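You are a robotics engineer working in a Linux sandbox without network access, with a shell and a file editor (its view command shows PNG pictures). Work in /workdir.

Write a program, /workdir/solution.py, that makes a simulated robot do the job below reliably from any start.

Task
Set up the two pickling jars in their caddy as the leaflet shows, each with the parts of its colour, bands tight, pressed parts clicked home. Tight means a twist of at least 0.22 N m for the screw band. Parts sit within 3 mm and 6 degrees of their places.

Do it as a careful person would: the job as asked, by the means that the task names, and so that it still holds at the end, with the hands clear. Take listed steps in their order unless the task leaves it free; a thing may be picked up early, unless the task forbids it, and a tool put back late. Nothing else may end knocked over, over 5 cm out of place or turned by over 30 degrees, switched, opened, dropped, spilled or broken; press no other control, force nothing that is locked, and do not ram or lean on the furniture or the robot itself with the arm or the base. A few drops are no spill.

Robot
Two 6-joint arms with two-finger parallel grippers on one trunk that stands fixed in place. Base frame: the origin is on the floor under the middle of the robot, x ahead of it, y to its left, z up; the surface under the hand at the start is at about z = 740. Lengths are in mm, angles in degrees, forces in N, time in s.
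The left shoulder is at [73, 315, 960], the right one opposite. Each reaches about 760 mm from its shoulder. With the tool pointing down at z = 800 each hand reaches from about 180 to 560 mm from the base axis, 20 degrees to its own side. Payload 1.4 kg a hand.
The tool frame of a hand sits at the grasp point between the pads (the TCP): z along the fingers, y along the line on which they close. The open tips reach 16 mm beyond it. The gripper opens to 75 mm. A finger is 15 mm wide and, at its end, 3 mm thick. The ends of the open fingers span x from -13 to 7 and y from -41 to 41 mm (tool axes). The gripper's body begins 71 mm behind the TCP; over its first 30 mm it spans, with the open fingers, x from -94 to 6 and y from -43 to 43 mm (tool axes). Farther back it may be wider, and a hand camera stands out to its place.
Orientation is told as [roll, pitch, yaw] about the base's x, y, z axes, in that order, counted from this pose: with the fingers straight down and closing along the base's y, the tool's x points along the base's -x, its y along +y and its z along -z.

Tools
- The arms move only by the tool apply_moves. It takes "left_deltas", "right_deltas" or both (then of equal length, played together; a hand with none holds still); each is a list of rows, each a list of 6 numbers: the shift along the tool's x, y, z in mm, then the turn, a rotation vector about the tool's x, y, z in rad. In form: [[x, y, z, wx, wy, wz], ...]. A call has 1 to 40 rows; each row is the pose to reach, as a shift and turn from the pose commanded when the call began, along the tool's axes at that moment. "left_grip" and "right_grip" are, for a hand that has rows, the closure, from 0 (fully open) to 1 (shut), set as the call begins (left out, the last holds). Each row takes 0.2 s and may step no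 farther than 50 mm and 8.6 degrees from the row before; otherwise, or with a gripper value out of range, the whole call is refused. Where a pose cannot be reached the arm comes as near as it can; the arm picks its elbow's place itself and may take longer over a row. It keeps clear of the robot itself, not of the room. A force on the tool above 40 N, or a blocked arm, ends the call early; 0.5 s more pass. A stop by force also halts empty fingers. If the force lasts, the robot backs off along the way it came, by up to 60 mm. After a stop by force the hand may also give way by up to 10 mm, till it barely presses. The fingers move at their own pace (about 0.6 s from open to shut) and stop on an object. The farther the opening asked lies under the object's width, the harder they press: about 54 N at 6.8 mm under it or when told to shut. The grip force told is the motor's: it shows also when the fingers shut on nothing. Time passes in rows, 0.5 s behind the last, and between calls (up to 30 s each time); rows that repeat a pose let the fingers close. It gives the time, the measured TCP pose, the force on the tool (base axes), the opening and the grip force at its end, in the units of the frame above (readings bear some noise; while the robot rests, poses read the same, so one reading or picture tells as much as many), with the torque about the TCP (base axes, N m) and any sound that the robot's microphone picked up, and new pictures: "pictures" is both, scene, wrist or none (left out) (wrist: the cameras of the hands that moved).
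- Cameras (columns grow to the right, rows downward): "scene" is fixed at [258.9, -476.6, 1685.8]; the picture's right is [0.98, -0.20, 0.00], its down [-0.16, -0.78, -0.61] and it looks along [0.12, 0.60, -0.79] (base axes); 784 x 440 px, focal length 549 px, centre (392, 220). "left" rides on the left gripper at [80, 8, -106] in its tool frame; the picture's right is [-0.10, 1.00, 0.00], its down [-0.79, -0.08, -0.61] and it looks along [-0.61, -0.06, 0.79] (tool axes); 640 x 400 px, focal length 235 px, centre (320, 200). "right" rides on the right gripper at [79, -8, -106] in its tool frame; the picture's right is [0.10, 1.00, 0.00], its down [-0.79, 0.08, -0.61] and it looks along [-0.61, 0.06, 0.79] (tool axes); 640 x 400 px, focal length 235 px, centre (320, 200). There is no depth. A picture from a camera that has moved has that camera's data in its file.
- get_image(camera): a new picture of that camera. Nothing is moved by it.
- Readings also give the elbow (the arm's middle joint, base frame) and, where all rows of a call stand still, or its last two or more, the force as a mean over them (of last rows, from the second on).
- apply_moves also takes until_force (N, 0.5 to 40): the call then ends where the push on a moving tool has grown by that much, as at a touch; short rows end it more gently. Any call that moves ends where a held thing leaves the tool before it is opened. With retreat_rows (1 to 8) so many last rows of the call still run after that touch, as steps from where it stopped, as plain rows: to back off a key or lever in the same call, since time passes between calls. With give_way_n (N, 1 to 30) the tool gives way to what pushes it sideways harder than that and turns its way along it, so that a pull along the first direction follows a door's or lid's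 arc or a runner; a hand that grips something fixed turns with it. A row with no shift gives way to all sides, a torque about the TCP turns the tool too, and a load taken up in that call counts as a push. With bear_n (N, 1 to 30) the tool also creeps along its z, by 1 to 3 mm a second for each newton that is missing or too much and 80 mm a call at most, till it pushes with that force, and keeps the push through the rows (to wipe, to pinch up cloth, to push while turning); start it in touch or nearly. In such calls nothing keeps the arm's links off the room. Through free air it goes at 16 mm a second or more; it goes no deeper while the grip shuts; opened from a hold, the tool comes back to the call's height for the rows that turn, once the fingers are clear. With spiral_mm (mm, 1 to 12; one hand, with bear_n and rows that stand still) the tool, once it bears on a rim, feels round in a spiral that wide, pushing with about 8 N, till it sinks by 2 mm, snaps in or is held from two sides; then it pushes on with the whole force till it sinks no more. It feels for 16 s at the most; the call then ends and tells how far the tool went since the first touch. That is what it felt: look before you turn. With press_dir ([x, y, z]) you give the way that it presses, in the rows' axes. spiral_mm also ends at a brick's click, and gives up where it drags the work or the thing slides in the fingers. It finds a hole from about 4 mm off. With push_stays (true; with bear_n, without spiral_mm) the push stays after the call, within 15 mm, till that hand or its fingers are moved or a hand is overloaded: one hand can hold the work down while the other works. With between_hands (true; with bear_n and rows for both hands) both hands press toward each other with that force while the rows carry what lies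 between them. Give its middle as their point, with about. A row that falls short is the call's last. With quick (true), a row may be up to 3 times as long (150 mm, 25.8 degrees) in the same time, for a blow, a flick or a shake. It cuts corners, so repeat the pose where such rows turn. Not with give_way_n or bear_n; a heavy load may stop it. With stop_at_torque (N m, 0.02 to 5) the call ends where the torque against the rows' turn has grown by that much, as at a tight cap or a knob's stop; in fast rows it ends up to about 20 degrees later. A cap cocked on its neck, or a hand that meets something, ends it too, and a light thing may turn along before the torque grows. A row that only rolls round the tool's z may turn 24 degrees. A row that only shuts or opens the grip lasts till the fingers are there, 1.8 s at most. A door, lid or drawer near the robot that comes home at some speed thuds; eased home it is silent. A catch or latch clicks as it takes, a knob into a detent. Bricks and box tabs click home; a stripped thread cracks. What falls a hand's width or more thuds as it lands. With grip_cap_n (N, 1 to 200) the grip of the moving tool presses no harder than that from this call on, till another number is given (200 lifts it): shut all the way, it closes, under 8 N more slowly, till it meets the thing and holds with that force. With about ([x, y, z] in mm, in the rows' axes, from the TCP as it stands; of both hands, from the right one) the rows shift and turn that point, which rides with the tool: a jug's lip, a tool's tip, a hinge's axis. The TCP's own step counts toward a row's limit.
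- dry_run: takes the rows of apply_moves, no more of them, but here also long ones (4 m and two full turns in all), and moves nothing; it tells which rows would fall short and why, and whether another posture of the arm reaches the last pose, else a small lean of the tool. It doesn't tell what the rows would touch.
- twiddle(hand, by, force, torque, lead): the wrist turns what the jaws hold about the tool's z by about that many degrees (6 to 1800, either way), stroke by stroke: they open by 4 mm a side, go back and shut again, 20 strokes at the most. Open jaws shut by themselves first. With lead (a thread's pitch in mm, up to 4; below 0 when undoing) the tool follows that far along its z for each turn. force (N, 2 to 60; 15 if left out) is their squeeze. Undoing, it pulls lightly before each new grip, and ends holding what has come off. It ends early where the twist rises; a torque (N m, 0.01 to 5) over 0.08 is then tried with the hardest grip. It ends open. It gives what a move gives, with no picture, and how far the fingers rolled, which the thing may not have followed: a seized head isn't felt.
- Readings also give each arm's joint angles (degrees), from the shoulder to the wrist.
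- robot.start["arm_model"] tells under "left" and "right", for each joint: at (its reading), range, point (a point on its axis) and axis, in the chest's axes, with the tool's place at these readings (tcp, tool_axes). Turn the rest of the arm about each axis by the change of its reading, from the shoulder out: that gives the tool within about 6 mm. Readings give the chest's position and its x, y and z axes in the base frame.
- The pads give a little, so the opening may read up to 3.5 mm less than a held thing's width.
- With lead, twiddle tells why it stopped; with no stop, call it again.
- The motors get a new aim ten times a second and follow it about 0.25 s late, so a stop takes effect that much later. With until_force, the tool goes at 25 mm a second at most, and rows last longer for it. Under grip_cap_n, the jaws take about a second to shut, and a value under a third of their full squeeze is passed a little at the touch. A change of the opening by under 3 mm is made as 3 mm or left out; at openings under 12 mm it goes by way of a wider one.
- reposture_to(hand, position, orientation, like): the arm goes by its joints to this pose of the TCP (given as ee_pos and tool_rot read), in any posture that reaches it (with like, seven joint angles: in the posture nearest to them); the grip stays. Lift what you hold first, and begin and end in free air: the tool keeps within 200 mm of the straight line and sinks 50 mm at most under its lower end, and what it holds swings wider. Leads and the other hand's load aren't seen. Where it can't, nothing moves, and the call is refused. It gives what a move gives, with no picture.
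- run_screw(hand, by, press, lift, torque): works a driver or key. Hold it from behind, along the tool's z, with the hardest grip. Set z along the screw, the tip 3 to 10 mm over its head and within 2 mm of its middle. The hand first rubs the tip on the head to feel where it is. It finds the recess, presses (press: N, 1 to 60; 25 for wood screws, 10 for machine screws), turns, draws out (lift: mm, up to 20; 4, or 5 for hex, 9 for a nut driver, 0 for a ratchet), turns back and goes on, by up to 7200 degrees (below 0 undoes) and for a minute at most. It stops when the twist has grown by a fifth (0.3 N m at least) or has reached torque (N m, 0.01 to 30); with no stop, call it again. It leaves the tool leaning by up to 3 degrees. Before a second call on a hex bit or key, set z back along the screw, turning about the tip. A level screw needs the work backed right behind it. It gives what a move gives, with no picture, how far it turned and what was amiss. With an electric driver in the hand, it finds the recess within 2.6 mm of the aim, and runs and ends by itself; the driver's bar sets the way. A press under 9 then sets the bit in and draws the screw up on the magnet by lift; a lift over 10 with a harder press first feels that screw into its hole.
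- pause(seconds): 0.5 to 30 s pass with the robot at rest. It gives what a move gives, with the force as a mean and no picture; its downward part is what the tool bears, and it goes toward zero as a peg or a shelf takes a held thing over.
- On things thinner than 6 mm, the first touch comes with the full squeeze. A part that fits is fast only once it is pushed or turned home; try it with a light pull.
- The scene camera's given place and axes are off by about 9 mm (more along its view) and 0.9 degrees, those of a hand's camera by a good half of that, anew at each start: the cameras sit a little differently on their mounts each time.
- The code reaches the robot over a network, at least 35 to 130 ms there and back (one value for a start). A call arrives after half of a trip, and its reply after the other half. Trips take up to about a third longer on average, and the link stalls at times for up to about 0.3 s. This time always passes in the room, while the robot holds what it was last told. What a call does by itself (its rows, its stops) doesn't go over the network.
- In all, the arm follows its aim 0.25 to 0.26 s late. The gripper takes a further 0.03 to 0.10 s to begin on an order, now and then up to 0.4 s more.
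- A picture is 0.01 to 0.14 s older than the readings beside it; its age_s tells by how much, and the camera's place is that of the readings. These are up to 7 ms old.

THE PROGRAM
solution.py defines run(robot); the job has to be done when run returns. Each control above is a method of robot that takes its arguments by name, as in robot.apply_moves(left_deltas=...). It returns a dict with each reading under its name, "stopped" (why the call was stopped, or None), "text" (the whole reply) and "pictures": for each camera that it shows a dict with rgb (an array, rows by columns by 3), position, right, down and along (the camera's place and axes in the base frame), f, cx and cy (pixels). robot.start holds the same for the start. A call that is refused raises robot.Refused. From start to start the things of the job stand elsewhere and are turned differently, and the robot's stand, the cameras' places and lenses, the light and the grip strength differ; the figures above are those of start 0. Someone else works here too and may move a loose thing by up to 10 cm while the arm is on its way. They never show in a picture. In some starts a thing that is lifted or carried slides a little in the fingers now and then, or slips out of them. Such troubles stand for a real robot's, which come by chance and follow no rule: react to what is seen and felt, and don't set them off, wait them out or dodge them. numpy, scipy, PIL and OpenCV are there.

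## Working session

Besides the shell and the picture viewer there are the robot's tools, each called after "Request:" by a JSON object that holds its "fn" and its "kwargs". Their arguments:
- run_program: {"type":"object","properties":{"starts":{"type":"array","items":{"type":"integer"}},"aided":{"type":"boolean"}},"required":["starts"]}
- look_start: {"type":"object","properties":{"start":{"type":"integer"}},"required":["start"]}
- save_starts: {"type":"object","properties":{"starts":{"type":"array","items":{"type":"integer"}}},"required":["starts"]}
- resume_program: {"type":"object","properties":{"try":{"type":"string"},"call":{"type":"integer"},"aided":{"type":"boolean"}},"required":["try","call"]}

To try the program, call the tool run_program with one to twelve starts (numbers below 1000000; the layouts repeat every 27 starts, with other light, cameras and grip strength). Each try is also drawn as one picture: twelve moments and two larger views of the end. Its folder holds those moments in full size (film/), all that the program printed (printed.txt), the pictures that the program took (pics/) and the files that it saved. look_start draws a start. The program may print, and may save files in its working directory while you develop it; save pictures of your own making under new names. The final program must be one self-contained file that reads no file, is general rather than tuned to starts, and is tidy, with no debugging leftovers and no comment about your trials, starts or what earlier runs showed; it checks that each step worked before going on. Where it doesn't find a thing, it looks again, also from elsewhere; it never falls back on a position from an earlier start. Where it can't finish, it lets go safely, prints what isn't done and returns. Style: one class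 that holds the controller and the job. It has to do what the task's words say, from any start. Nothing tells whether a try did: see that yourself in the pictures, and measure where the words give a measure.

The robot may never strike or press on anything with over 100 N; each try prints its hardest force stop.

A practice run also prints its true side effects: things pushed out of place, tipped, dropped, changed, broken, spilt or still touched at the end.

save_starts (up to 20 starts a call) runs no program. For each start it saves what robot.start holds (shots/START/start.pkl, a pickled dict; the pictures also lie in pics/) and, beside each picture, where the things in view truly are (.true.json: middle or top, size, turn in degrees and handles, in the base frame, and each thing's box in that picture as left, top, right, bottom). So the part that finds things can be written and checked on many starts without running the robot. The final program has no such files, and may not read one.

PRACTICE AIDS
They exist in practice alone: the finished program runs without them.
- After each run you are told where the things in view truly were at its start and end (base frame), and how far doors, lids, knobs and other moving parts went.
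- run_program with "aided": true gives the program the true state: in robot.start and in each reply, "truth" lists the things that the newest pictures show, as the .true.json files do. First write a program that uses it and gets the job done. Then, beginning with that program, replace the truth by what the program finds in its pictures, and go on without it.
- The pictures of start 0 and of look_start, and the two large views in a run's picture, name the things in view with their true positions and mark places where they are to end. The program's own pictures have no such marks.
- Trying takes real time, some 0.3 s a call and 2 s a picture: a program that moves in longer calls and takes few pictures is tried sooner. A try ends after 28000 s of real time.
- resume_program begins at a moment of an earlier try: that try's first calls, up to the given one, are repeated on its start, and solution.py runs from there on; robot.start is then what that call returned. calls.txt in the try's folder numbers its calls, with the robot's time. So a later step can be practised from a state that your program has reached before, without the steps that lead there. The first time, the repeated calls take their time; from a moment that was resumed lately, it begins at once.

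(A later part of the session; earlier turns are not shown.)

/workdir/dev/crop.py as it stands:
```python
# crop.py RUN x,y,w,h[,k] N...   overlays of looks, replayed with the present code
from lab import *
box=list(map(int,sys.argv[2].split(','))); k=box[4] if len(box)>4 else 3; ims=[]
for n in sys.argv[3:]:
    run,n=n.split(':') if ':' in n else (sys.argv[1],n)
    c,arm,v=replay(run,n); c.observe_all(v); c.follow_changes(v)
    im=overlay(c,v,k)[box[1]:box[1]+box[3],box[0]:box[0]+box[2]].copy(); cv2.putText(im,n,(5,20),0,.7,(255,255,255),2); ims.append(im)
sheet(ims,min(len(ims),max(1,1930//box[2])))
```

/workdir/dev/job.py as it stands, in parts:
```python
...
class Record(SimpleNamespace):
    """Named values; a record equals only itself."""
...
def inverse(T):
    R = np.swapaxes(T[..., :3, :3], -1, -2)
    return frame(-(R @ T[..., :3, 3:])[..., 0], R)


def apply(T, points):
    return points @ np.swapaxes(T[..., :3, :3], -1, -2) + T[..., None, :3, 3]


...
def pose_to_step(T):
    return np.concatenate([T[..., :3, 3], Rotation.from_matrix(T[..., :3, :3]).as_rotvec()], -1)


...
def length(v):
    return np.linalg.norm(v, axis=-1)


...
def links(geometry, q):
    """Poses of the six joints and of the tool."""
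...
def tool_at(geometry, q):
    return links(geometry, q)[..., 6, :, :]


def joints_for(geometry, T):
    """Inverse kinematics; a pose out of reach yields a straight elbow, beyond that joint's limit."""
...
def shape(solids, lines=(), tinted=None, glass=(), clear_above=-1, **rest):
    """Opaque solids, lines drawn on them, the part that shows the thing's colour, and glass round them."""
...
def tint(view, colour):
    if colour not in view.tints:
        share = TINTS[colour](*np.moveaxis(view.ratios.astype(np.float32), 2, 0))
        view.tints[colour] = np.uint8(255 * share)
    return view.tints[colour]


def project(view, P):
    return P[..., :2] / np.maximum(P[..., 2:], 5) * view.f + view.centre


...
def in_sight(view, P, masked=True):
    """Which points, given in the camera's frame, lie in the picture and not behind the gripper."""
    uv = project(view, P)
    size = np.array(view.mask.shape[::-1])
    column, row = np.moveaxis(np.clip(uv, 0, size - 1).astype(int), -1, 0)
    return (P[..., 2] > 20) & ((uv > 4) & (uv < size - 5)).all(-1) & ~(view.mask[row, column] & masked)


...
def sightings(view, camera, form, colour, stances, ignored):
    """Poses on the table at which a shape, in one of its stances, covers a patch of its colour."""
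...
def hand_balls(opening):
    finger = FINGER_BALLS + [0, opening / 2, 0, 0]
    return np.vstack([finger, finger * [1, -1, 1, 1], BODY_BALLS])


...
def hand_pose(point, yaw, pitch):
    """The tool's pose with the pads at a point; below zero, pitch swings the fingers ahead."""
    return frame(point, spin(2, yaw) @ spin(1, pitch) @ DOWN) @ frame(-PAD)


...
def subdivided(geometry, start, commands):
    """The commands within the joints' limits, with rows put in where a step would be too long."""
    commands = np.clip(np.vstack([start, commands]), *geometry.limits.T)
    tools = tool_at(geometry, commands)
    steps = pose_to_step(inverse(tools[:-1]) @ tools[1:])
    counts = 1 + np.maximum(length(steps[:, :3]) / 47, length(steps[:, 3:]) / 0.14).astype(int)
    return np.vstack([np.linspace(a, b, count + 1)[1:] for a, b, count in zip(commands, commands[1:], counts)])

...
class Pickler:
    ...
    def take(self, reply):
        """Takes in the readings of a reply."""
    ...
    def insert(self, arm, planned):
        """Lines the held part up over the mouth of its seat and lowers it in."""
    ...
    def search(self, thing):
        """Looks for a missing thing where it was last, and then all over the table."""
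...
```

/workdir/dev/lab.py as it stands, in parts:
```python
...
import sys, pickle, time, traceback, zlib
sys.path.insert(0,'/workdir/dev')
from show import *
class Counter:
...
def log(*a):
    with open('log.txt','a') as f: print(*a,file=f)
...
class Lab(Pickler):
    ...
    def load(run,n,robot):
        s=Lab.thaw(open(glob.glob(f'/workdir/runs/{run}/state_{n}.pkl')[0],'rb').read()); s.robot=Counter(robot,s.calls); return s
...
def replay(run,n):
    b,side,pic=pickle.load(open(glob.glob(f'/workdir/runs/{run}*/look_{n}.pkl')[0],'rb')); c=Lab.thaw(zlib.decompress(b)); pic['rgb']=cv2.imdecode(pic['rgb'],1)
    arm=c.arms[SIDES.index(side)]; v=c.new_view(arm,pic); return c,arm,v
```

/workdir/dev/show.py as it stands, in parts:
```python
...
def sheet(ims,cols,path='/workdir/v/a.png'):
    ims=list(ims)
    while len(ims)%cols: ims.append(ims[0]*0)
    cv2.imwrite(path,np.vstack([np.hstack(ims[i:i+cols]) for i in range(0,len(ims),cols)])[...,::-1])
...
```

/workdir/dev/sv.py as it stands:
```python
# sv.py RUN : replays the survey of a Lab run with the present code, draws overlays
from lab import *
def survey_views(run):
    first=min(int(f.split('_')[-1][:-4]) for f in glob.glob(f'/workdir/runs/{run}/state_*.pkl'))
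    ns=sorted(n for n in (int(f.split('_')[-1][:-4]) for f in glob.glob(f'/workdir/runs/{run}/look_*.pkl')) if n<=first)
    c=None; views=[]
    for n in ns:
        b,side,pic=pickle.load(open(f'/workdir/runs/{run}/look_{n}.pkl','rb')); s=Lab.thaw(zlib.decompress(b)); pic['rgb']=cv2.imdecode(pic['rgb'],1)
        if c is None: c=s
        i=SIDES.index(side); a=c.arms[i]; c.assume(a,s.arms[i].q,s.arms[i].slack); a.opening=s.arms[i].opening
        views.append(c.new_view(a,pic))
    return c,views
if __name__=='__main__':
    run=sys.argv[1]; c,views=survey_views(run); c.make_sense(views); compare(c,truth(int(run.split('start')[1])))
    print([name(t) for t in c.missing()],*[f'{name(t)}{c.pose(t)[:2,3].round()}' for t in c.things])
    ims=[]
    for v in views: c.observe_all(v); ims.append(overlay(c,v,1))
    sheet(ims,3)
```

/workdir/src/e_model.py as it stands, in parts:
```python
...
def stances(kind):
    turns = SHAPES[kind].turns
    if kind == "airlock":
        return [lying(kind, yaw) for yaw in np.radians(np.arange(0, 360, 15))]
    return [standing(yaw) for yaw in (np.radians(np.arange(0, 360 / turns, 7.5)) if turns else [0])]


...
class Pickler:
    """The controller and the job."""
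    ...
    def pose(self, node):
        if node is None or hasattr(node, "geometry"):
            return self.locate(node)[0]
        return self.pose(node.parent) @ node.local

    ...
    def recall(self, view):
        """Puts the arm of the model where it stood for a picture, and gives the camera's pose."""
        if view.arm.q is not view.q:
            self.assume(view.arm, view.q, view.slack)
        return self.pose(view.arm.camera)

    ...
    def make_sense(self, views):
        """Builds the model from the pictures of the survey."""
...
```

Request:
{"fn": "run_program", "kwargs": {"starts": [1,2]}}

```text
start 1: the program ran to its end; ended at 12 s after 218 calls; force stops 0; side effects: none; picture: runs/022_start1/film.png
truly, at the start (base frame, mm): jar caddy middle [489.0, -55.0, 757.0], turned -91.0 degrees; cabbage jar middle [516.0, 129.0, 791.0], turned -62.0 degrees; pickle weight middle [460.0, 234.0, 754.0], turned -146.0 degrees; purple jar lid middle [489.0, 443.0, 749.0], turned 54.0 degrees; float bell middle [475.0, 293.0, 755.0], turned 176.0 degrees; carrot jar middle [610.0, 31.0, 791.0], turned -142.0 degrees; pickle weight middle [577.0, -259.0, 754.0], turned 134.0 degrees; orange jar lid middle [338.0, -234.0, 749.0], turned -21.0 degrees; float bell middle [459.0, -345.0, 755.0], turned -65.0 degrees; wooden tamper middle [332.0, -117.0, 803.0], turned -62.0 degrees; screw band middle [302.0, 265.0, 747.0], turned 84.0 degrees; purple grommet middle [358.0, 141.0, 748.0], turned 173.0 degrees; purple airlock middle [676.0, 209.0, 756.0], turned -32.0 degrees; purple dust cap middle [462.0, 352.0, 747.0], turned -103.0 degrees; screw band middle [345.0, -34.0, 747.0], turned 78.0 degrees; orange grommet middle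 [638.0, -360.0, 748.0], turned 116.0 degrees
truly, at the end (base frame, mm): jar caddy middle [489.0, -55.0, 757.0], turned -91.0 degrees; cabbage jar middle [516.0, 129.0, 791.0], turned -62.0 degrees; pickle weight middle [460.0, 234.0, 754.0], turned -146.0 degrees; purple jar lid middle [489.0, 443.0, 749.0], turned 54.0 degrees; float bell middle [475.0, 293.0, 755.0], turned 176.0 degrees; carrot jar middle [610.0, 31.0, 791.0], turned -142.0 degrees; pickle weight middle [577.0, -259.0, 754.0], turned 134.0 degrees; orange jar lid middle [338.0, -234.0, 749.0], turned -21.0 degrees; float bell middle [459.0, -345.0, 755.0], turned -65.0 degrees; wooden tamper middle [332.0, -117.0, 803.0], turned -62.0 degrees; screw band middle [302.0, 265.0, 747.0], turned 84.0 degrees; purple grommet middle [358.0, 141.0, 748.0], turned 173.0 degrees; purple airlock middle [676.0, 209.0, 756.0], turned -32.0 degrees; purple dust cap middle [462.0, 352.0, 747.0], turned -103.0 degrees; screw band middle [345.0, -34.0, 747.0], turned 78.0 degrees; orange grommet middle [638.0, -360.0, 748.0], turned 116.0 degrees
dict_keys(['stopped', 'text', 't', 'left_ee_pos', 'left_tool_rot', 'left_ft_force', 'left_moment', 'left_gripper_width', 'left_grasp_force', 'left_joint angles', 'left_elbow', 'right_ee_pos', 'right_tool_rot', 'right_ft_force', 'right_moment', 'right_gripper_width', 'right_grasp_force', 'right_joint angles', 'right_elbow', 'chest position', 'chest axes', 'pictures', 'arm_model'])
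{'stopped': None, 'text': "left hand would fall short: row 1, 2, 3, 4, 6, 7, 8, 9 (row 1: the arm would meet the robot's body; short by 9.0 mm and 3.0 degrees; no clear posture reaches the last pose from here)", 'left hand would fall short': "row 1, 2, 3, 4, 6, 7, 8, 9 (row 1: the arm would meet the robot's body; short by 9.0 mm and 3.0 degrees; no clear posture reaches the last pose from here)", 'pictures': {}}
{'stopped': None, 'text': "right hand would fall short: row 34, 35, 36, 37, 38, 39, 40 (row 34: the arm would meet the robot's body; short by 6.0 mm and 0.0 degrees; no clear posture reaches the last pose from here)", 'right hand would fall short': "row 34, 35, 36, 37, 38, 39, 40 (row 34: the arm would meet the robot's body; short by 6.0 mm and 0.0 degrees; no clear posture reaches the last pose from here)", 'pictures': {}}
{'stopped': None, 'text': 'every row is in reach', 'every row is in reach': '', 'pictures': {}}

start 2: the program ran to its end; ended at 25 s after 220 calls; force stops 0; side effects: none; picture: runs/022_start2/film.png
truly, at the start (base frame, mm): jar caddy middle [463.0, 207.0, 757.0], turned -99.0 degrees; cabbage jar middle [421.0, 447.0, 791.0], turned -80.0 degrees; pickle weight middle [362.0, 2.0, 754.0], turned -130.0 degrees; purple jar lid middle [412.0, 571.0, 749.0], turned -94.0 degrees; float bell middle [351.0, 300.0, 755.0], turned -178.0 degrees; carrot jar middle [415.0, -209.0, 791.0], turned -11.0 degrees; pickle weight middle [484.0, -35.0, 754.0], turned 10.0 degrees; orange jar lid middle [283.0, -63.0, 749.0], turned 29.0 degrees; float bell middle [319.0, -166.0, 755.0], turned -76.0 degrees; wooden tamper middle [277.0, 221.0, 803.0], turned -127.0 degrees; screw band middle [291.0, 461.0, 747.0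], turned -133.0 degrees; purple grommet middle [292.0, 587.0, 748.0], turned -18.0 degrees; purple airlock middle [516.0, 410.0, 756.0], turned 39.0 degrees; purple dust cap middle [645.0, 543.0, 747.0], turned -110.0 degrees; screw band middle [371.0, -98.0, 747.0], turned 5.0 degrees; orange grommet middle [545.0, -22.0, 748.0], turned 89.0 degrees
truly, at the end (base frame, mm): jar caddy middle [463.0, 207.0, 757.0], turned -99.0 degrees; cabbage jar middle [421.0, 447.0, 791.0], turned -80.0 degrees; pickle weight middle [362.0, 2.0, 754.0], turned -130.0 degrees; purple jar lid middle [412.0, 571.0, 749.0], turned -94.0 degrees; float bell middle [351.0, 300.0, 755.0], turned -178.0 degrees; carrot jar middle [415.0, -209.0, 791.0], turned -11.0 degrees; pickle weight middle [484.0, -35.0, 754.0], turned 10.0 degrees; orange jar lid middle [283.0, -63.0, 749.0], turned 29.0 degrees; float bell middle [319.0, -166.0, 755.0], turned -76.0 degrees; wooden tamper middle [277.0, 221.0, 803.0], turned -127.0 degrees; screw band middle [291.0, 461.0, 747.0], turned -133.0 degrees; purple grommet middle [292.0, 587.0, 748.0], turned -18.0 degrees; purple airlock middle [516.0, 410.0, 756.0], turned 39.0 degrees; purple dust cap middle [645.0, 543.0, 747.0], turned -110.0 degrees; screw band middle [371.0, -98.0, 747.0], turned 5.0 degrees; orange grommet middle [545.0, -22.0, 748.0], turned 89.0 degrees
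dict_keys(['stopped', 'text', 't', 'left_ee_pos', 'left_tool_rot', 'left_ft_force', 'left_moment', 'left_gripper_width', 'left_grasp_force', 'left_joint angles', 'left_elbow', 'right_ee_pos', 'right_tool_rot', 'right_ft_force', 'right_moment', 'right_gripper_width', 'right_grasp_force', 'right_joint angles', 'right_elbow', 'chest position', 'chest axes', 'pictures', 'arm_model'])
{'stopped': None, 'text': "left hand would fall short: row 36, 37, 38, 39, 40 (row 36: the arm would meet the robot's body; short by 6.0 mm and 0.0 degrees; no clear posture reaches the last pose from here)", 'left hand would fall short': "row 36, 37, 38, 39, 40 (row 36: the arm would meet the robot's body; short by 6.0 mm and 0.0 degrees; no clear posture reaches the last pose from here)", 'pictures': {}}
{'stopped': None, 'text': "left hand would fall short: row 26, 27, 28, 29, 30, 31, 32, 33, 34, 35, 36, 37, 38, 39, 40 (row 26: the arm would meet the robot's body; short by 9.0 mm and 0.0 degrees; no clear posture reaches the last pose from here; it does with the tool turned by [-19.0, -12.0, -20.0] degrees about the base axes)", 'left hand would fall short': "row 26, 27, 28, 29, 30, 31, 32, 33, 34, 35, 36, 37, 38, 39, 40 (row 26: the arm would meet the robot's body; short by 9.0 mm and 0.0 degrees; no clear posture reaches the last pose from here; it does with the tool turned by [-19.0, -12.0, -20.0] degrees about the base axes)", 'pictures': {}}
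{'stopped': None, 'text': 'every row is in reach', 'every row is in reach': '', 'pictures': {}}
```

```bash
cd /workdir; cat > dev/keep.py <<'E'
import sys; sys.path.insert(0,'/workdir/dev')
from lab import *
import re, collections
D=[]; why=collections.Counter()
for f in glob.glob('/workdir/runs/022_start*/log.pkl'):
    start,out=pickle.load(open(f,'rb')); c=Pickler(Record(start=start))
    for side,q,r in out:
        arm=c.arms[SIDES.index(side)]; m=re.search(r'short: row ([\d, ]+) \(row \d+: ([^;]*);',r['text']); bad=np.zeros(len(q),bool)
        if m: bad[[int(x)-1 for x in m[1].split(',')]]=True; why[m[2]]+=1
        elif 'every row' not in r['text']: print(r['text'])
        D.append((arm,q,bad,m[2] if m else None))
if __name__=='__main__':
  print(why)
  rows=[]
  for arm,q,bad,w in D:
    if w and 'body' in w and not bad[0]:
        i=bad.argmax(); P=links(arm.geometry,q[i]); T=P[6]
        rows.append((T[:3,3]*[1,arm.outward,1],np.degrees(q[i])*[arm.outward,1,1,1,arm.outward,arm.outward],apply(T,np.array([[87,0,-115.]]))[0]*[1,arm.outward,1],P[3,:3,3]*[1,arm.outward,1]))
  rows.sort(key=lambda r:r[2][2]); print(len(rows))
  for r in rows[::3]: print('tcp',r[0].round(),'q',r[1].round(),'cam',r[2].round(),'wrist',r[3].round())
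E
python dev/keep.py
```

```text
Counter({"the arm would meet the robot's body": 214, 'the arm would meet the other arm': 3})
213
tcp [216. 129. 756.] q [  -5.   46.   73. -135.  -79.  -74.] cam [222. 257. 691.] wrist [203. 286. 900.]
tcp [303. 418. 758.] q [  53.   36.   75. -150.  -58.  -46.] cam [167. 455. 726.] wrist [146. 415. 924.]
tcp [280.   6. 759.] q [ -66.   32.   55. -130.   38.   33.] cam [142.  50. 753.] wrist [153.  87. 944.]
tcp [200. 489. 774.] q [ 83.  22.  57. -72. -57. -99.] cam [ 59. 519. 764.] wrist [ 88. 523. 975.]
tcp [297. 418. 761.] q [  22.   18.   80. -143.    8.    8.] cam [179. 337. 779.] wrist [176. 348. 961.]
tcp [297. 288. 761.] q [ -19.   11.   76. -116.   34.   45.] cam [181. 207. 785.] wrist [196. 253. 977.]
tcp [223.  46. 761.] q [ -48.   18.   62. -114.  -24.  -32.] cam [219. 186. 793.] wrist [194. 149. 979.]
tcp [275.  50. 761.] q [-61.  39.  18. -42.  37. 116.] cam [183. -57. 794.] wrist [238. -23. 988.]
tcp [275. 245. 762.] q [  -4.    6.   80. -117.  -22.  -31.] cam [170. 337. 799.] wrist [186. 292. 983.]
tcp [267. 165. 776.] q [-50.  20.  47. -58.  39. 105.] cam [180.  55. 809.] wrist [ 230.   99. 1005.]
tcp [223. 349. 776.] q [ -7.  -0.  73. -75.  38.  87.] cam [200. 212. 814.] wrist [ 209.  283. 1009.]
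tcp [214. 578. 777.] q [  58.   15.   60. -111.    8.   10.] cam [169. 446. 816.] wrist [170. 478. 995.]
tcp [305. 188. 777.] q [ -28.    7.   70. -111.   10.   14.] cam [170. 216. 819.] wrist [208. 221. 998.]
tcp [268. 431. 762.] q [  29.    9.   69. -105.   10.   18.] cam [182. 332. 821.] wrist [211. 384. 995.]
tcp [290.  46. 763.] q [-51.  24.  43. -93.  12.  24.] cam [171.  98. 824.] wrist [235.  86. 997.]
tcp [224. 146. 763.] q [-36.   8.  67. -91. -21. -50.] cam [221. 275. 826.] wrist [ 205.  194. 1002.]
tcp [219. 392. 777.] q [ 45.  -4.  74. -83. -29. -65.] cam [ 96. 446. 830.] wrist [ 162.  400. 1014.]
tcp [304. 170. 863.] q [-56.   8.  49. -58.  64.  89.] cam [186.  92. 836.] wrist [ 195.   99. 1050.]
tcp [259. 403. 863.] q [ -3. -32.  83. -94.  51.  39.] cam [184. 282. 838.] wrist [ 141.  296. 1032.]
tcp [304. 287. 863.] q [-30. -22.  78. -98.  51.  41.] cam [182. 213. 840.] wrist [ 153.  246. 1035.]
tcp [223. 153. 778.] q [-36.   2.  67. -87. -18. -43.] cam [205. 280. 844.] wrist [ 200.  198. 1017.]
tcp [319. 416. 864.] q [  40.  -16.   76. -113.  -34.  -23.] cam [175. 416. 847.] wrist [ 153.  378. 1031.]
tcp [299. 172. 778.] q [-32.  13.  52. -80.  17.  47.] cam [180. 134. 851.] wrist [ 260.  175. 1020.]
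tcp [311. 235. 864.] q [-34. -20.  72. -94.  40.  36.] cam [174. 192. 859.] wrist [ 165.  229. 1051.]
tcp [276. 128. 778.] q [-39.  15.  49. -80.   6.  19.] cam [165. 167. 863.] wrist [ 254.  143. 1021.]
tcp [223. 296. 764.] q [ -8.   3.  69. -76.  -7. -65.] cam [193. 394. 866.] wrist [ 225.  277. 1009.]
tcp [222.  19. 778.] q [-60.  24.  35. -74.   1.   5.] cam [156. 112. 867.] wrist [ 211.   36. 1022.]
tcp [230. 371. 808.] q [  34.   -0.   58.  -50.  -26. -108.] cam [190. 494. 870.] wrist [ 227.  411. 1049.]
tcp [207. 286. 764.] q [  4.   4.  70. -76.   3.  45.] cam [145. 214. 873.] wrist [ 225.  310. 1007.]
tcp [228. 262. 808.] q [-23. -13.  68. -63.  24.  71.] cam [147. 164. 875.] wrist [ 199.  242. 1050.]
tcp [215. 356. 764.] q [ 27.   9.  63. -74.   1.  30.] cam [165. 281. 876.] wrist [ 234.  388. 1006.]
tcp [207.   9. 764.] q [-61.  38.  17. -54.  -0.  14.] cam [150.  72. 880.] wrist [ 239.  -27. 1004.]
tcp [190.  26. 779.] q [-62.  25.  33. -63.   5.  41.] cam [ 96.  62. 882.] wrist [ 208.   24. 1023.]
tcp [182. 492. 779.] q [ 51.  11.  54. -66.  -6. -81.] cam [ 96. 541. 884.] wrist [ 203.  478. 1023.]
tcp [224.  86. 779.] q [-56.  21.  39. -65.  -3. -31.] cam [219. 182. 886.] wrist [ 222.   61. 1022.]
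tcp [167.   9. 779.] q [-64.  28.  29. -58.   2.  61.] cam [ 76.  13. 891.] wrist [ 204.    8. 1021.]
tcp [199.  24. 866.] q [-56.  -7.  56. -87. -19. -23.] cam [188. 165. 894.] wrist [ 168.  140. 1078.]
tcp [208. 359. 764.] q [ -4.  13.  64. -71.  11. -60.] cam [182. 412. 895.] wrist [251. 287. 990.]
tcp [223. 421. 764.] q [ 53.  27.  44. -58. -11.  40.] cam [228. 370. 899.] wrist [226. 522. 984.]
tcp [199. 244. 866.] q [  6. -26.  63. -36. -39. -92.] cam [187. 383. 900.] wrist [ 194.  315. 1097.]
tcp [168. 185. 779.] q [-33.   7.  61. -65.  -3.  42.] cam [ 90. 173. 900.] wrist [ 227.  191. 1015.]
tcp [189.  44. 809.] q [-62.  15.  38. -57.  13.  74.] cam [ 80.  21. 901.] wrist [ 192.   49. 1054.]
tcp [223. 376. 809.] q [ 27.  -7.  62. -64.   7.  40.] cam [182. 276. 905.] wrist [ 217.  382. 1053.]
tcp [239.  -8. 779.] q [-66.  46.  -0. -38.   5. -33.] cam [250.  58. 907.] wrist [ 232.  -88. 1009.]
tcp [206. 425. 809.] q [ 35.  -3.  59. -59.  -8. -69.] cam [121. 483. 910.] wrist [ 218.  412. 1054.]
tcp [182. 147. 809.] q [-47.   1.  56. -62.   4.  35.] cam [ 84. 168. 913.] wrist [ 201.  147. 1053.]
tcp [208. 226. 779.] q [  5.  11.  65. -68. -17.  66.] cam [194. 182. 915.] wrist [248. 316. 996.]
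tcp [201. 363. 779.] q [ 39.  28.  43. -49.  -8.  19.] cam [185. 335. 919.] wrist [278. 475. 981.]
tcp [188. 234. 867.] q [-46. -24.  60. -32.  30.  97.] cam [102. 132. 922.] wrist [ 161.  195. 1107.]
tcp [224. 419. 925.] q [ 51. -57.  69. -60. -24. -20.] cam [ 89. 369. 926.] wrist [  92.  340. 1110.]
tcp [174. 463. 925.] q [ 35. -52.  67. -56.  31.  29.] cam [142. 323. 931.] wrist [ 111.  336. 1119.]
tcp [203. 216. 925.] q [ -7. -61.  66. -44. -31. -33.] cam [113. 327. 936.] wrist [  97.  295. 1126.]
tcp [279. 355. 982.] q [ 11. -72.  71. -70.   4.   2.] cam [147. 317. 939.] wrist [  74.  303. 1104.]
tcp [216. 310. 809.] q [ 25.   5.  57. -53.  -9.  46.] cam [197. 253. 940.] wrist [ 251.  390. 1035.]
tcp [208. 141. 809.] q [-50.  25.  31. -42.   2.  -8.] cam [179. 189. 942.] wrist [ 263.   56. 1031.]
tcp [186. 391. 809.] q [ 33.  19.  43. -43.   2.  -5.] cam [145. 369. 946.] wrist [ 289.  449. 1023.]
tcp [265. 214. 926.] q [-26. -45.  63. -62.   5.   6.] cam [129. 258. 947.] wrist [ 138.  263. 1129.]
tcp [193. 448. 809.] q [ 18.  10.  56. -59.  21. -68.] cam [171. 476. 948.] wrist [ 268.  369. 1019.]
tcp [195. 238. 983.] q [ 37. -48.  55.  -5. -64. -92.] cam [111. 351. 954.] wrist [ 118.  345. 1169.]
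tcp [157. 217. 926.] q [-11. -62.  62. -27. -33. -47.] cam [ 99. 346. 955.] wrist [  92.  294. 1146.]
tcp [198. 285. 926.] q [ 24. -32.  52. -16. -39. -97.] cam [153. 418. 961.] wrist [ 181.  354. 1157.]
tcp [181. 468. 869.] q [ 52.  -9.  48. -39. -12. -86.] cam [ 91. 530. 963.] wrist [ 188.  462. 1114.]
tcp [182.  25. 869.] q [-63.  14.  23. -43.   3.  34.] cam [ 96.  73. 974.] wrist [ 202.   18. 1113.]
tcp [191.  41. 869.] q [-60.  18.  20. -38.   0.  20.] cam [124.  98. 984.] wrist [ 224.   13. 1109.]
tcp [199. 344. 869.] q [ 14. -13.  52. -39.   0. -12.] cam [112. 341. 984.] wrist [ 244.  345. 1109.]
tcp [184. 217. 869.] q [-16. -11.  53. -36.  -5.  47.] cam [123. 179. 994.] wrist [ 245.  249. 1102.]
tcp [193. 392. 869.] q [ 42.   7.  39. -30.  -4.  13.] cam [ 163.  349. 1003.] wrist [ 257.  477. 1088.]
tcp [170. 466. 869.] q [ 39.  14.  33. -30.  12. -35.] cam [ 131.  465. 1007.] wrist [ 289.  485. 1078.]
tcp [201. 145. 869.] q [-55.  23.  22. -22.   5. -12.] cam [ 188.  176. 1009.] wrist [ 257.   22. 1071.]
tcp [176. 309. 928.] q [   8.  -34.   49.  -11.  -17. -103.] cam [ 187.  426. 1013.] wrist [ 182.  316. 1174.]
tcp [190. 277. 929.] q [ -8. -28.  46. -25.   1.   9.] cam [  90.  276. 1033.] wrist [ 207.  279. 1173.]
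```

```bash
cd /workdir; cat > dev/keep2.py <<'E'
from keep import *
from scipy.optimize import minimize
Q=[];B=[];O=[];G=[]
for arm,q,bad,w in D:
    if w and 'other' in w: continue
    n=bad.argmax()+1 if bad.any() else len(q)
    P=links(arm.geometry,q[:n]); P=P*np.array([1,arm.outward,1,1])[:,None]
    Q.append(P);B.append(bad[:n]);G.append(q[:n])
P=np.concatenate(Q);B=np.concatenate(B);q=np.concatenate(G); print(len(B),B.sum()); print(D[0][0].geometry.points,np.degrees(D[0][0].geometry.limits))
balls=hand_balls(75); X=apply(P[:,6],balls[:,:3]); 
def gaps(p):
    x0,zt,zb,y0,rb=p[:5]
    d=np.stack([X[...,0]-x0,abs(X[...,1])-y0,np.maximum(X[...,2]-zt,zb-X[...,2])],-1)
    g1=(length(np.maximum(d,0))+np.minimum(d.max(-1),0)-balls[:,3]).min(1)
    a,b=P[:,1,None,:3,3],P[:,2,None,:3,3]; t=np.clip(((X-a)*(b-a)).sum(-1)/((b-a)**2).sum(-1),0,1)
    g2=(length(X-a-t[...,None]*(b-a))-balls[:,3]).min(1)-rb
    g3=(length(X-[60,300,940])-balls[:,3]).min(1)-p[5]
    return np.array([g1,g2,g3])
for zb in (0,800,850):
  p=[135,900,zb,420,45,55]; g=gaps(p); m=g.min(0)
  print(zb,'bad gap pct',np.percentile(m[B],[5,25,50,75,90,95,98,100]).round()); 
g=gaps([135,900,0,420,45,55]); m=g.min(0)
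for i in np.argsort(-np.where(B,m,-99))[:25]: print(g[:,i].round(),'tcp',P[i,6,:3,3].round(),np.degrees(q[i]).round(),'cam',X[i,-3].round(),'elbow',P[i,2,:3,3].round())
E
cd dev; python keep2.py
```

```text
13042 214
[[  60.  300.  919.]
 [  80.  300.  960.]
 [  80.  300. 1224.]
 [ 325.  300. 1284.]
 [ 325.  300. 1210.]
 [ 325.  300. 1210.]] [[-173.  148.]
 [ -88.  118.]
 [ -64.   85.]
 [-178.   -2.]
 [ -88.   88.]
 [-118.  118.]]
0 bad gap pct [-30.  -3.  14.  22.  25.  27.  28.  56.]
800 bad gap pct [-30.  -3.  14.  22.  25.  27.  28.  56.]
850 bad gap pct [-30.  -3.  16.  25.  32.  36.  40.  56.]
[ 56. 163. 192.] tcp [344.   1. 757.] [ -52.   46.   58. -171.   15.    6.] cam [231.  83. 720.] elbow [ 191.  135. 1142.]
[ 38. 173. 229.] tcp [239.  -8. 779.] [ 66.  46.  -0. -38.  -5.  33.] cam [250.  58. 907.] elbow [ 146.  108. 1143.]
[ 28. 109. 115.] tcp [208. 456. 764.] [ 23.  17.  59. -75.  15. -81.] cam [180. 502. 898.] elbow [ 151.  339. 1212.]
[ 28. 120. 128.] tcp [225. 475. 776.] [ 67.  16.  56. -72. -44. -90.] cam [ 93. 530. 797.] elbow [  95.  385. 1214.]
[ 28. 207. 219.] tcp [224. -37. 762.] [-60.  29.  36. -90. -18. -33.] cam [240.  95. 818.] elbow [ 134.  172. 1191.]
[ 28. 101. 174.] tcp [209.  53. 809.] [-60.  46.  -0. -22.   2.  -3.] cam [194.  84. 949.] elbow [ 164.  118. 1144.]
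[ 28.  95. 104.] tcp [236. 391. 777.] [  45.   11.   59.  -61.  -35. -104.] cam [160. 505. 819.] elbow [ 109.  349. 1219.]
[ 28. 105. 106.] tcp [223. 421. 764.] [ 53.  27.  44. -58. -11.  40.] cam [228. 370. 899.] elbow [ 144.  412. 1195.]
[28. 83. 89.] tcp [194. 446. 869.] [ 22.   6.  43. -36.  18. -54.] cam [ 163.  467. 1008.] elbow [ 103.  317. 1223.]
[ 28.  87. 244.] tcp [209. -29. 809.] [ 65.  61. -31.  -8.   0.  -1.] cam [193.   4. 948.] elbow [ 165.   71. 1087.]
[27. 68. 83.] tcp [208. 141. 809.] [-50.  25.  31. -42.   2.  -8.] cam [179. 189. 942.] elbow [ 143.  200. 1200.]
[ 27. 109. 109.] tcp [223.  93. 764.] [-54.  24.  40. -68.  -1. -17.] cam [191. 183. 872.] elbow [ 135.  197. 1201.]
[ 27.  79. 112.] tcp [170. 466. 869.] [ 39.  14.  33. -30.  12. -35.] cam [ 131.  465. 1007.] elbow [ 124.  352. 1216.]
[27. 79. 88.] tcp [224. 180. 777.] [ 25.   2.  67. -80.  28.  68.] cam [236. 311. 835.] elbow [  85.  289. 1224.]
[26. 91. 90.] tcp [206. 425. 809.] [ 35.  -3.  59. -59.  -8. -69.] cam [121. 483. 910.] elbow [  66.  304. 1224.]
[ 26. 172. 178.] tcp [224.  11. 777.] [ 54.  19.  49. -96.  21.  34.] cam [232. 147. 823.] elbow [ 121.  215. 1210.]
[26. 80. 83.] tcp [230. 371. 808.] [-34.  -0.  58. -50.  26. 108.] cam [190. 494. 870.] elbow [  76.  311. 1224.]
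[ 26. 114. 118.] tcp [224. 137. 778.] [-42.   7.  60. -79. -16. -51.] cam [234. 258. 855.] elbow [  99.  266. 1222.]
[ 26. 132. 144.] tcp [304. 170. 863.] [-56.   8.  49. -58.  64.  89.] cam [186.  92. 836.] elbow [  92.  253. 1221.]
[26. 83. 96.] tcp [208. 431. 809.] [ 59.  24.  37. -43. -12.  32.] cam [209. 393. 948.] elbow [ 125.  407. 1202.]
[25. 52. 60.] tcp [282. 326. 804.] [ -23.   -2.   80. -105.   53.   57.] cam [185. 219. 793.] elbow [  72.  295. 1224.]
[25. 63. 65.] tcp [216. 310. 809.] [ 25.   5.  57. -53.  -9.  46.] cam [197. 253. 940.] elbow [  98.  318. 1223.]
[25. 66. 74.] tcp [223. 296. 764.] [ -8.   3.  69. -76.  -7. -65.] cam [193. 394. 866.] elbow [  94.  295. 1224.]
[ 25. 146. 204.] tcp [216. -11. 779.] [ 65.  48.  -3. -35.  -1.   6.] cam [194.  52. 907.] elbow [ 152.  106. 1138.]
[ 25. 112. 119.] tcp [224.  75. 776.] [ -40.   12.   68. -113.  -34.  -41.] cam [226. 218. 794.] elbow [ 119.  251. 1218.]
```

```bash
cd /workdir
cat > solution.py <<'E'
import sys; sys.path.insert(0,'/workdir/dev')
from lab import *
def run(robot):
    c=Pickler(robot); arm=c.arms[0]
    def go(T,**k):
        q=joints_for(arm.geometry,T); cmds=subdivided(arm.geometry,arm.command,np.linspace(arm.command,q,12)[1:])
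        rows=pose_to_step(inverse(tool_at(arm.geometry,arm.command))@tool_at(arm.geometry,cmds))
        r=robot.apply_moves(left_deltas=rows.tolist(),**k); c.take(r); arm.command=cmds[-1]
        print('want',T[:3,3].round(),'got',r['left_ee_pos'],np.degrees(arm.command-arm.q),r['stopped'],[k for k in r if not k.startswith(('left_','right_'))], [l for l in r['text'].split('\n') if 'reach' in l]); return r
    go(hand_pose((340,300,960),0,np.radians(-40)))
    go(hand_pose((340,300,900),0,np.radians(-40)))
    go(hand_pose((270,300,900),0,np.radians(-40)))
    go(hand_pose((270,300,900),0,np.radians(-40)))
    r=go(hand_pose((380,300,960),0,np.radians(-20)))
    r=robot.reposture_to(hand='left',position=r['left_ee_pos'],orientation=r['left_tool_rot'],like=r['left_joint angles']); c.take(r); print(r['text']); arm.command=arm.q
    go(hand_pose((400,300,960),0,np.radians(-20)))
    go(hand_pose((380,200,1000),0,np.radians(0)))
    print(robot.pause(seconds=0.5)['text'])
E
```

```text
(no output)
```

Request:
{"fn": "run_program", "kwargs": {"starts": [1]}}

```text
start 1: the program ran to its end; ended at 21 s after 9 calls; force stops 0; side effects: none; picture: runs/023_start1/film.png
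truly, at the start (base frame, mm): jar caddy middle [489.0, -55.0, 757.0], turned -91.0 degrees; cabbage jar middle [516.0, 129.0, 791.0], turned -62.0 degrees; pickle weight middle [460.0, 234.0, 754.0], turned -146.0 degrees; purple jar lid middle [489.0, 443.0, 749.0], turned 54.0 degrees; float bell middle [475.0, 293.0, 755.0], turned 176.0 degrees; carrot jar middle [610.0, 31.0, 791.0], turned -142.0 degrees; pickle weight middle [577.0, -259.0, 754.0], turned 134.0 degrees; orange jar lid middle [338.0, -234.0, 749.0], turned -21.0 degrees; float bell middle [459.0, -345.0, 755.0], turned -65.0 degrees; wooden tamper middle [332.0, -117.0, 803.0], turned -62.0 degrees; screw band middle [302.0, 265.0, 747.0], turned 84.0 degrees; purple grommet middle [358.0, 141.0, 748.0], turned 173.0 degrees; purple airlock middle [676.0, 209.0, 756.0], turned -32.0 degrees; purple dust cap middle [462.0, 352.0, 747.0], turned -103.0 degrees; screw band middle [345.0, -34.0, 747.0], turned 78.0 degrees; orange grommet middle [638.0, -360.0, 748.0], turned 116.0 degrees
truly, at the end (base frame, mm): jar caddy middle [489.0, -55.0, 757.0], turned -91.0 degrees; cabbage jar middle [516.0, 129.0, 791.0], turned -62.0 degrees; pickle weight middle [460.0, 234.0, 754.0], turned -146.0 degrees; purple jar lid middle [489.0, 443.0, 749.0], turned 54.0 degrees; float bell middle [475.0, 293.0, 755.0], turned 176.0 degrees; carrot jar middle [610.0, 31.0, 791.0], turned -142.0 degrees; pickle weight middle [577.0, -259.0, 754.0], turned 134.0 degrees; orange jar lid middle [338.0, -234.0, 749.0], turned -21.0 degrees; float bell middle [459.0, -345.0, 755.0], turned -65.0 degrees; wooden tamper middle [332.0, -117.0, 803.0], turned -62.0 degrees; screw band middle [302.0, 265.0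, 747.0], turned 84.0 degrees; purple grommet middle [358.0, 141.0, 748.0], turned 173.0 degrees; purple airlock middle [676.0, 209.0, 756.0], turned -32.0 degrees; purple dust cap middle [462.0, 352.0, 747.0], turned -103.0 degrees; screw band middle [345.0, -34.0, 747.0], turned 78.0 degrees; orange grommet middle [638.0, -360.0, 748.0], turned 116.0 degrees
ft joints allow a turn about the tool's z of", 'chest position', 'chest axes', 'pictures'] ["left hand out of reach, approached as far as the arm can: row 8 (row 8: the arm would meet the robot's body; short by 4.0 mm and 0.0 degrees)"]
want [263. 300. 906.] got [288.2, 299.9, 911.9] [-0.09 -7.22  3.07  4.86  0.19  0.09] None ['stopped', 'text', 't', "left joints allow a turn about the tool's z of", 'chest position', 'chest axes', 'pictures'] []
want [376. 300. 968.] got [395.1, 299.6, 971.1] [ 0.03 -3.77  4.57 -0.44  0.01 -0.21] None ['stopped', 'text', 't', "left joints allow a turn about the tool's z of", 'chest position', 'chest axes', 'pictures'] []
t: 14.1
left_ee_pos: [396.0, 299.0, 970.8]
left_tool_rot: [-0.1, -20.4, 0.2]
left_ft_force: [1.2, 0.5, 1.7]
left_moment: [0.02, 0.02, 0.01]
left_gripper_width: 74.9
left_grasp_force: 0.0
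left_joint angles: [0.1, 4.7, 0.0, 101.7, 53.2, 90.0, 0.3]
left_elbow: [101.9, 300.0, 1223.0]
right_ee_pos: [337.8, -201.6, 967.1]
right_tool_rot: [0.4, 0.1, 0.1]
right_ft_force: [0.1, 0.0, 0.1]
right_moment: [-0.01, 0.03, -0.01]
right_gripper_width: 74.9
right_grasp_force: 0.0
right_joint angles: [16.8, 14.1, 0.0, 91.6, 74.2, 89.6, 16.7]
right_elbow: [141.0, -276.0, 1216.1]
chest position: [0.1, 0.1, 960.2]
chest axes: [[1.0, 0.0, 0.0], [0.0, 1.0, 0.0], [0.0, 0.0, 1.0]]
want [396. 300. 968.] got [394.9, 299.6, 968.9] [ 0.03  0.35 -0.22 -0.02  0.01 -0.21] None ['stopped', 'text', 't', "left joints allow a turn about the tool's z of", 'chest position', 'chest axes', 'pictures'] []
want [ 379.  200. 1009.] got [376.9, 202.8, 1009.7] [-0.28  0.95 -1.13  0.44 -0.09  0.39] None ['stopped', 'text', 't', "left joints allow a turn about the tool's z of", 'chest position', 'chest axes', 'pictures'] []
t: 20.7
left_ee_pos: [377.0, 202.8, 1009.6]
left_tool_rot: [0.1, -0.3, -0.2]
left_ft_force: [-0.7, 0.5, -0.9]
left_mean force: [-1.29, 0.45, -0.6]
left_moment: [-0.02, -0.02, -0.02]
left_gripper_width: 74.9
left_grasp_force: 0.0
left_joint angles: [15.1, 23.5, 0.0, 69.3, 86.9, 90.1, 15.0]
left_elbow: [181.0, 266.9, 1202.0]
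right_ee_pos: [337.8, -201.6, 967.1]
right_tool_rot: [0.4, 0.1, 0.1]
right_ft_force: [1.1, 0.3, -0.5]
right_mean force: [0.41, -0.12, 0.12]
right_moment: [0.0, -0.01, 0.01]
right_gripper_width: 74.9
right_grasp_force: 0.0
right_joint angles: [16.8, 14.1, 0.0, 91.6, 74.2, 89.6, 16.7]
right_elbow: [141.0, -276.0, 1216.1]
chest position: [0.1, 0.1, 960.2]
chest axes: [[1.0, 0.0, 0.0], [0.0, 1.0, 0.0], [0.0, 0.0, 1.0]]
```

```bash
cd /workdir
cat > dev/t1.py <<'E'
from lab import *
from sv import survey_views
ims=[]
def show(c,v,P,tag):
    cam=c.recall(v); p=apply(inverse(cam),np.array([P]))
    if not in_sight(v,p)[0]: return
    u=project(v,p)[0].astype(int); w=np.s_[max(u[1]-30,0):max(u[1]-30,0)+60,max(u[0]-30,0):max(u[0]-30,0)+60]
    r=v.ratios.astype(np.float32)[w]
    S=[s for s in sightings(v,cam,SHAPES['airlock'],'purple',stances('airlock'),v.mask) if length(s.pose[:2,3]-P[:2])<60]
    print(tag,'dist',length(p)[0].round(),'max min(r,b)',np.minimum(r[...,0],r[...,1]).max().round(2),[(round(s.overlap,2),round(s.shown,2),s.area) for s in S])
    row=[v.rgb[w]]+[np.dstack([tint(v,k)[w]]*3) for k in('purple','table')]
    row=[cv2.resize(np.pad(x,((0,60-x.shape[0]),(0,60-x.shape[1]),(0,0))),None,fx=3,fy=3,interpolation=cv2.INTER_NEAREST) for x in row]; ims.append(np.hstack(row))
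c,views=survey_views('021_start1'); c.make_sense(views)
P=np.array([686,205,756.])
for i,v in enumerate(views): show(c,v,P,i)
for n in (394,396,398,271):
    c,arm,v=replay('021_start1',n); show(c,v,P,n)
sheet(ims,3)
E
cd dev; python t1.py
```

```text
0 dist 576.0 max min(r,b) 0.52 []
1 dist 561.0 max min(r,b) 0.53 []
2 dist 448.0 max min(r,b) 0.57 []
3 dist 481.0 max min(r,b) 0.39 []
6 dist 589.0 max min(r,b) 0.58 []
7 dist 708.0 max min(r,b) 0.67 []
10 dist 527.0 max min(r,b) 0.55 []
394 dist 185.0 max min(r,b) 0.71 []
396 dist 267.0 max min(r,b) 0.55 []
398 dist 376.0 max min(r,b) 0.67 [(np.float64(0.58), np.float64(1.0), np.int32(239))]
271 dist 415.0 max min(r,b) 0.69 [(np.float64(0.69), np.float64(0.61), np.int32(89))]
```

View /workdir/v/a.png

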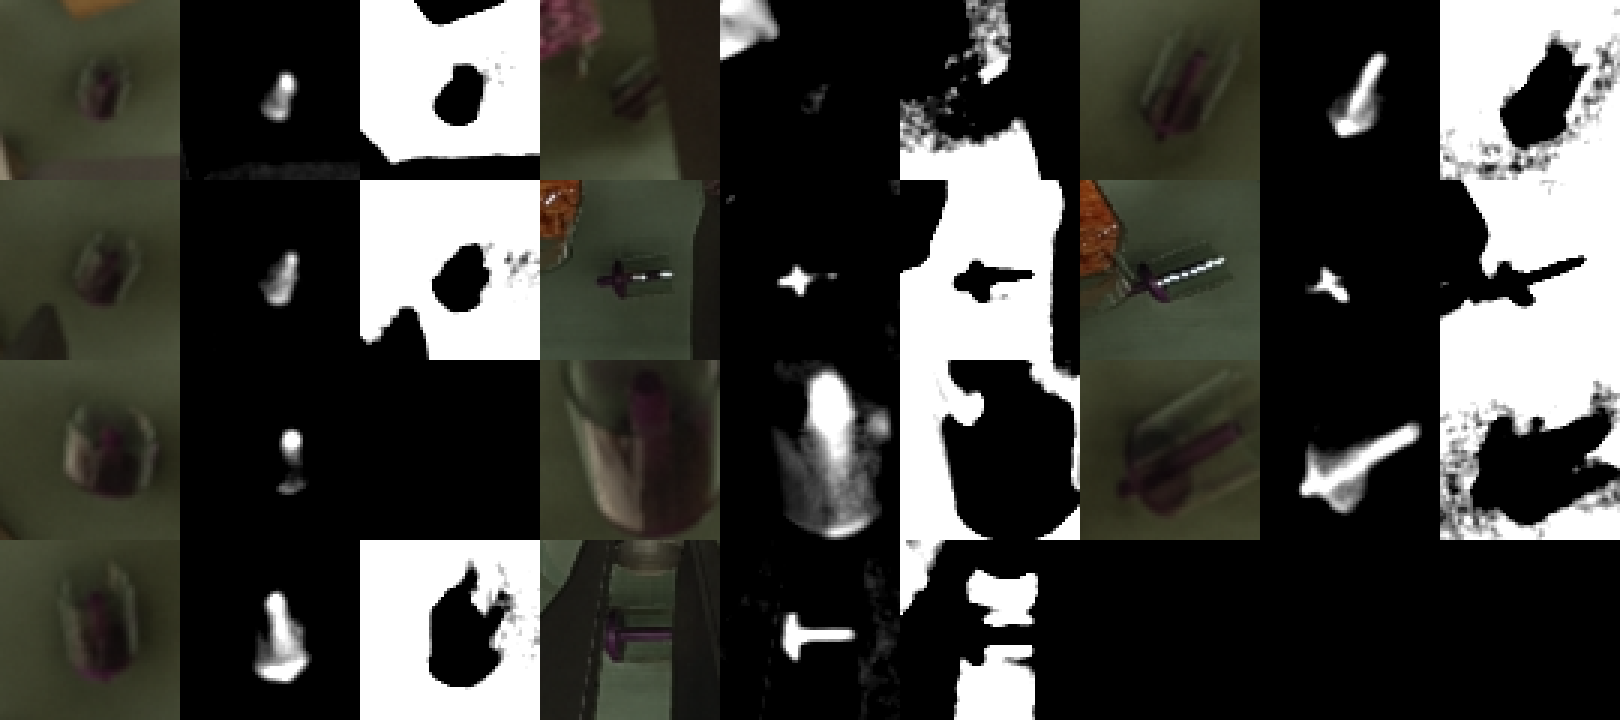

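```bash
cd /workdir; python dev/crop.py 021_start1 1380,250,540,950,3 404 2>&1 | tail -3; cp v/a.png v/b.png;  python dev/crop.py 021_start1 0,150,540,950,3 149; python - <<'E'
import cv2,numpy as np
cv2.imwrite('/workdir/v/a.png',np.hstack([cv2.imread('/workdir/v/b.png'),cv2.imread('/workdir/v/a.png')]))
E
```

```text
(no output)
```

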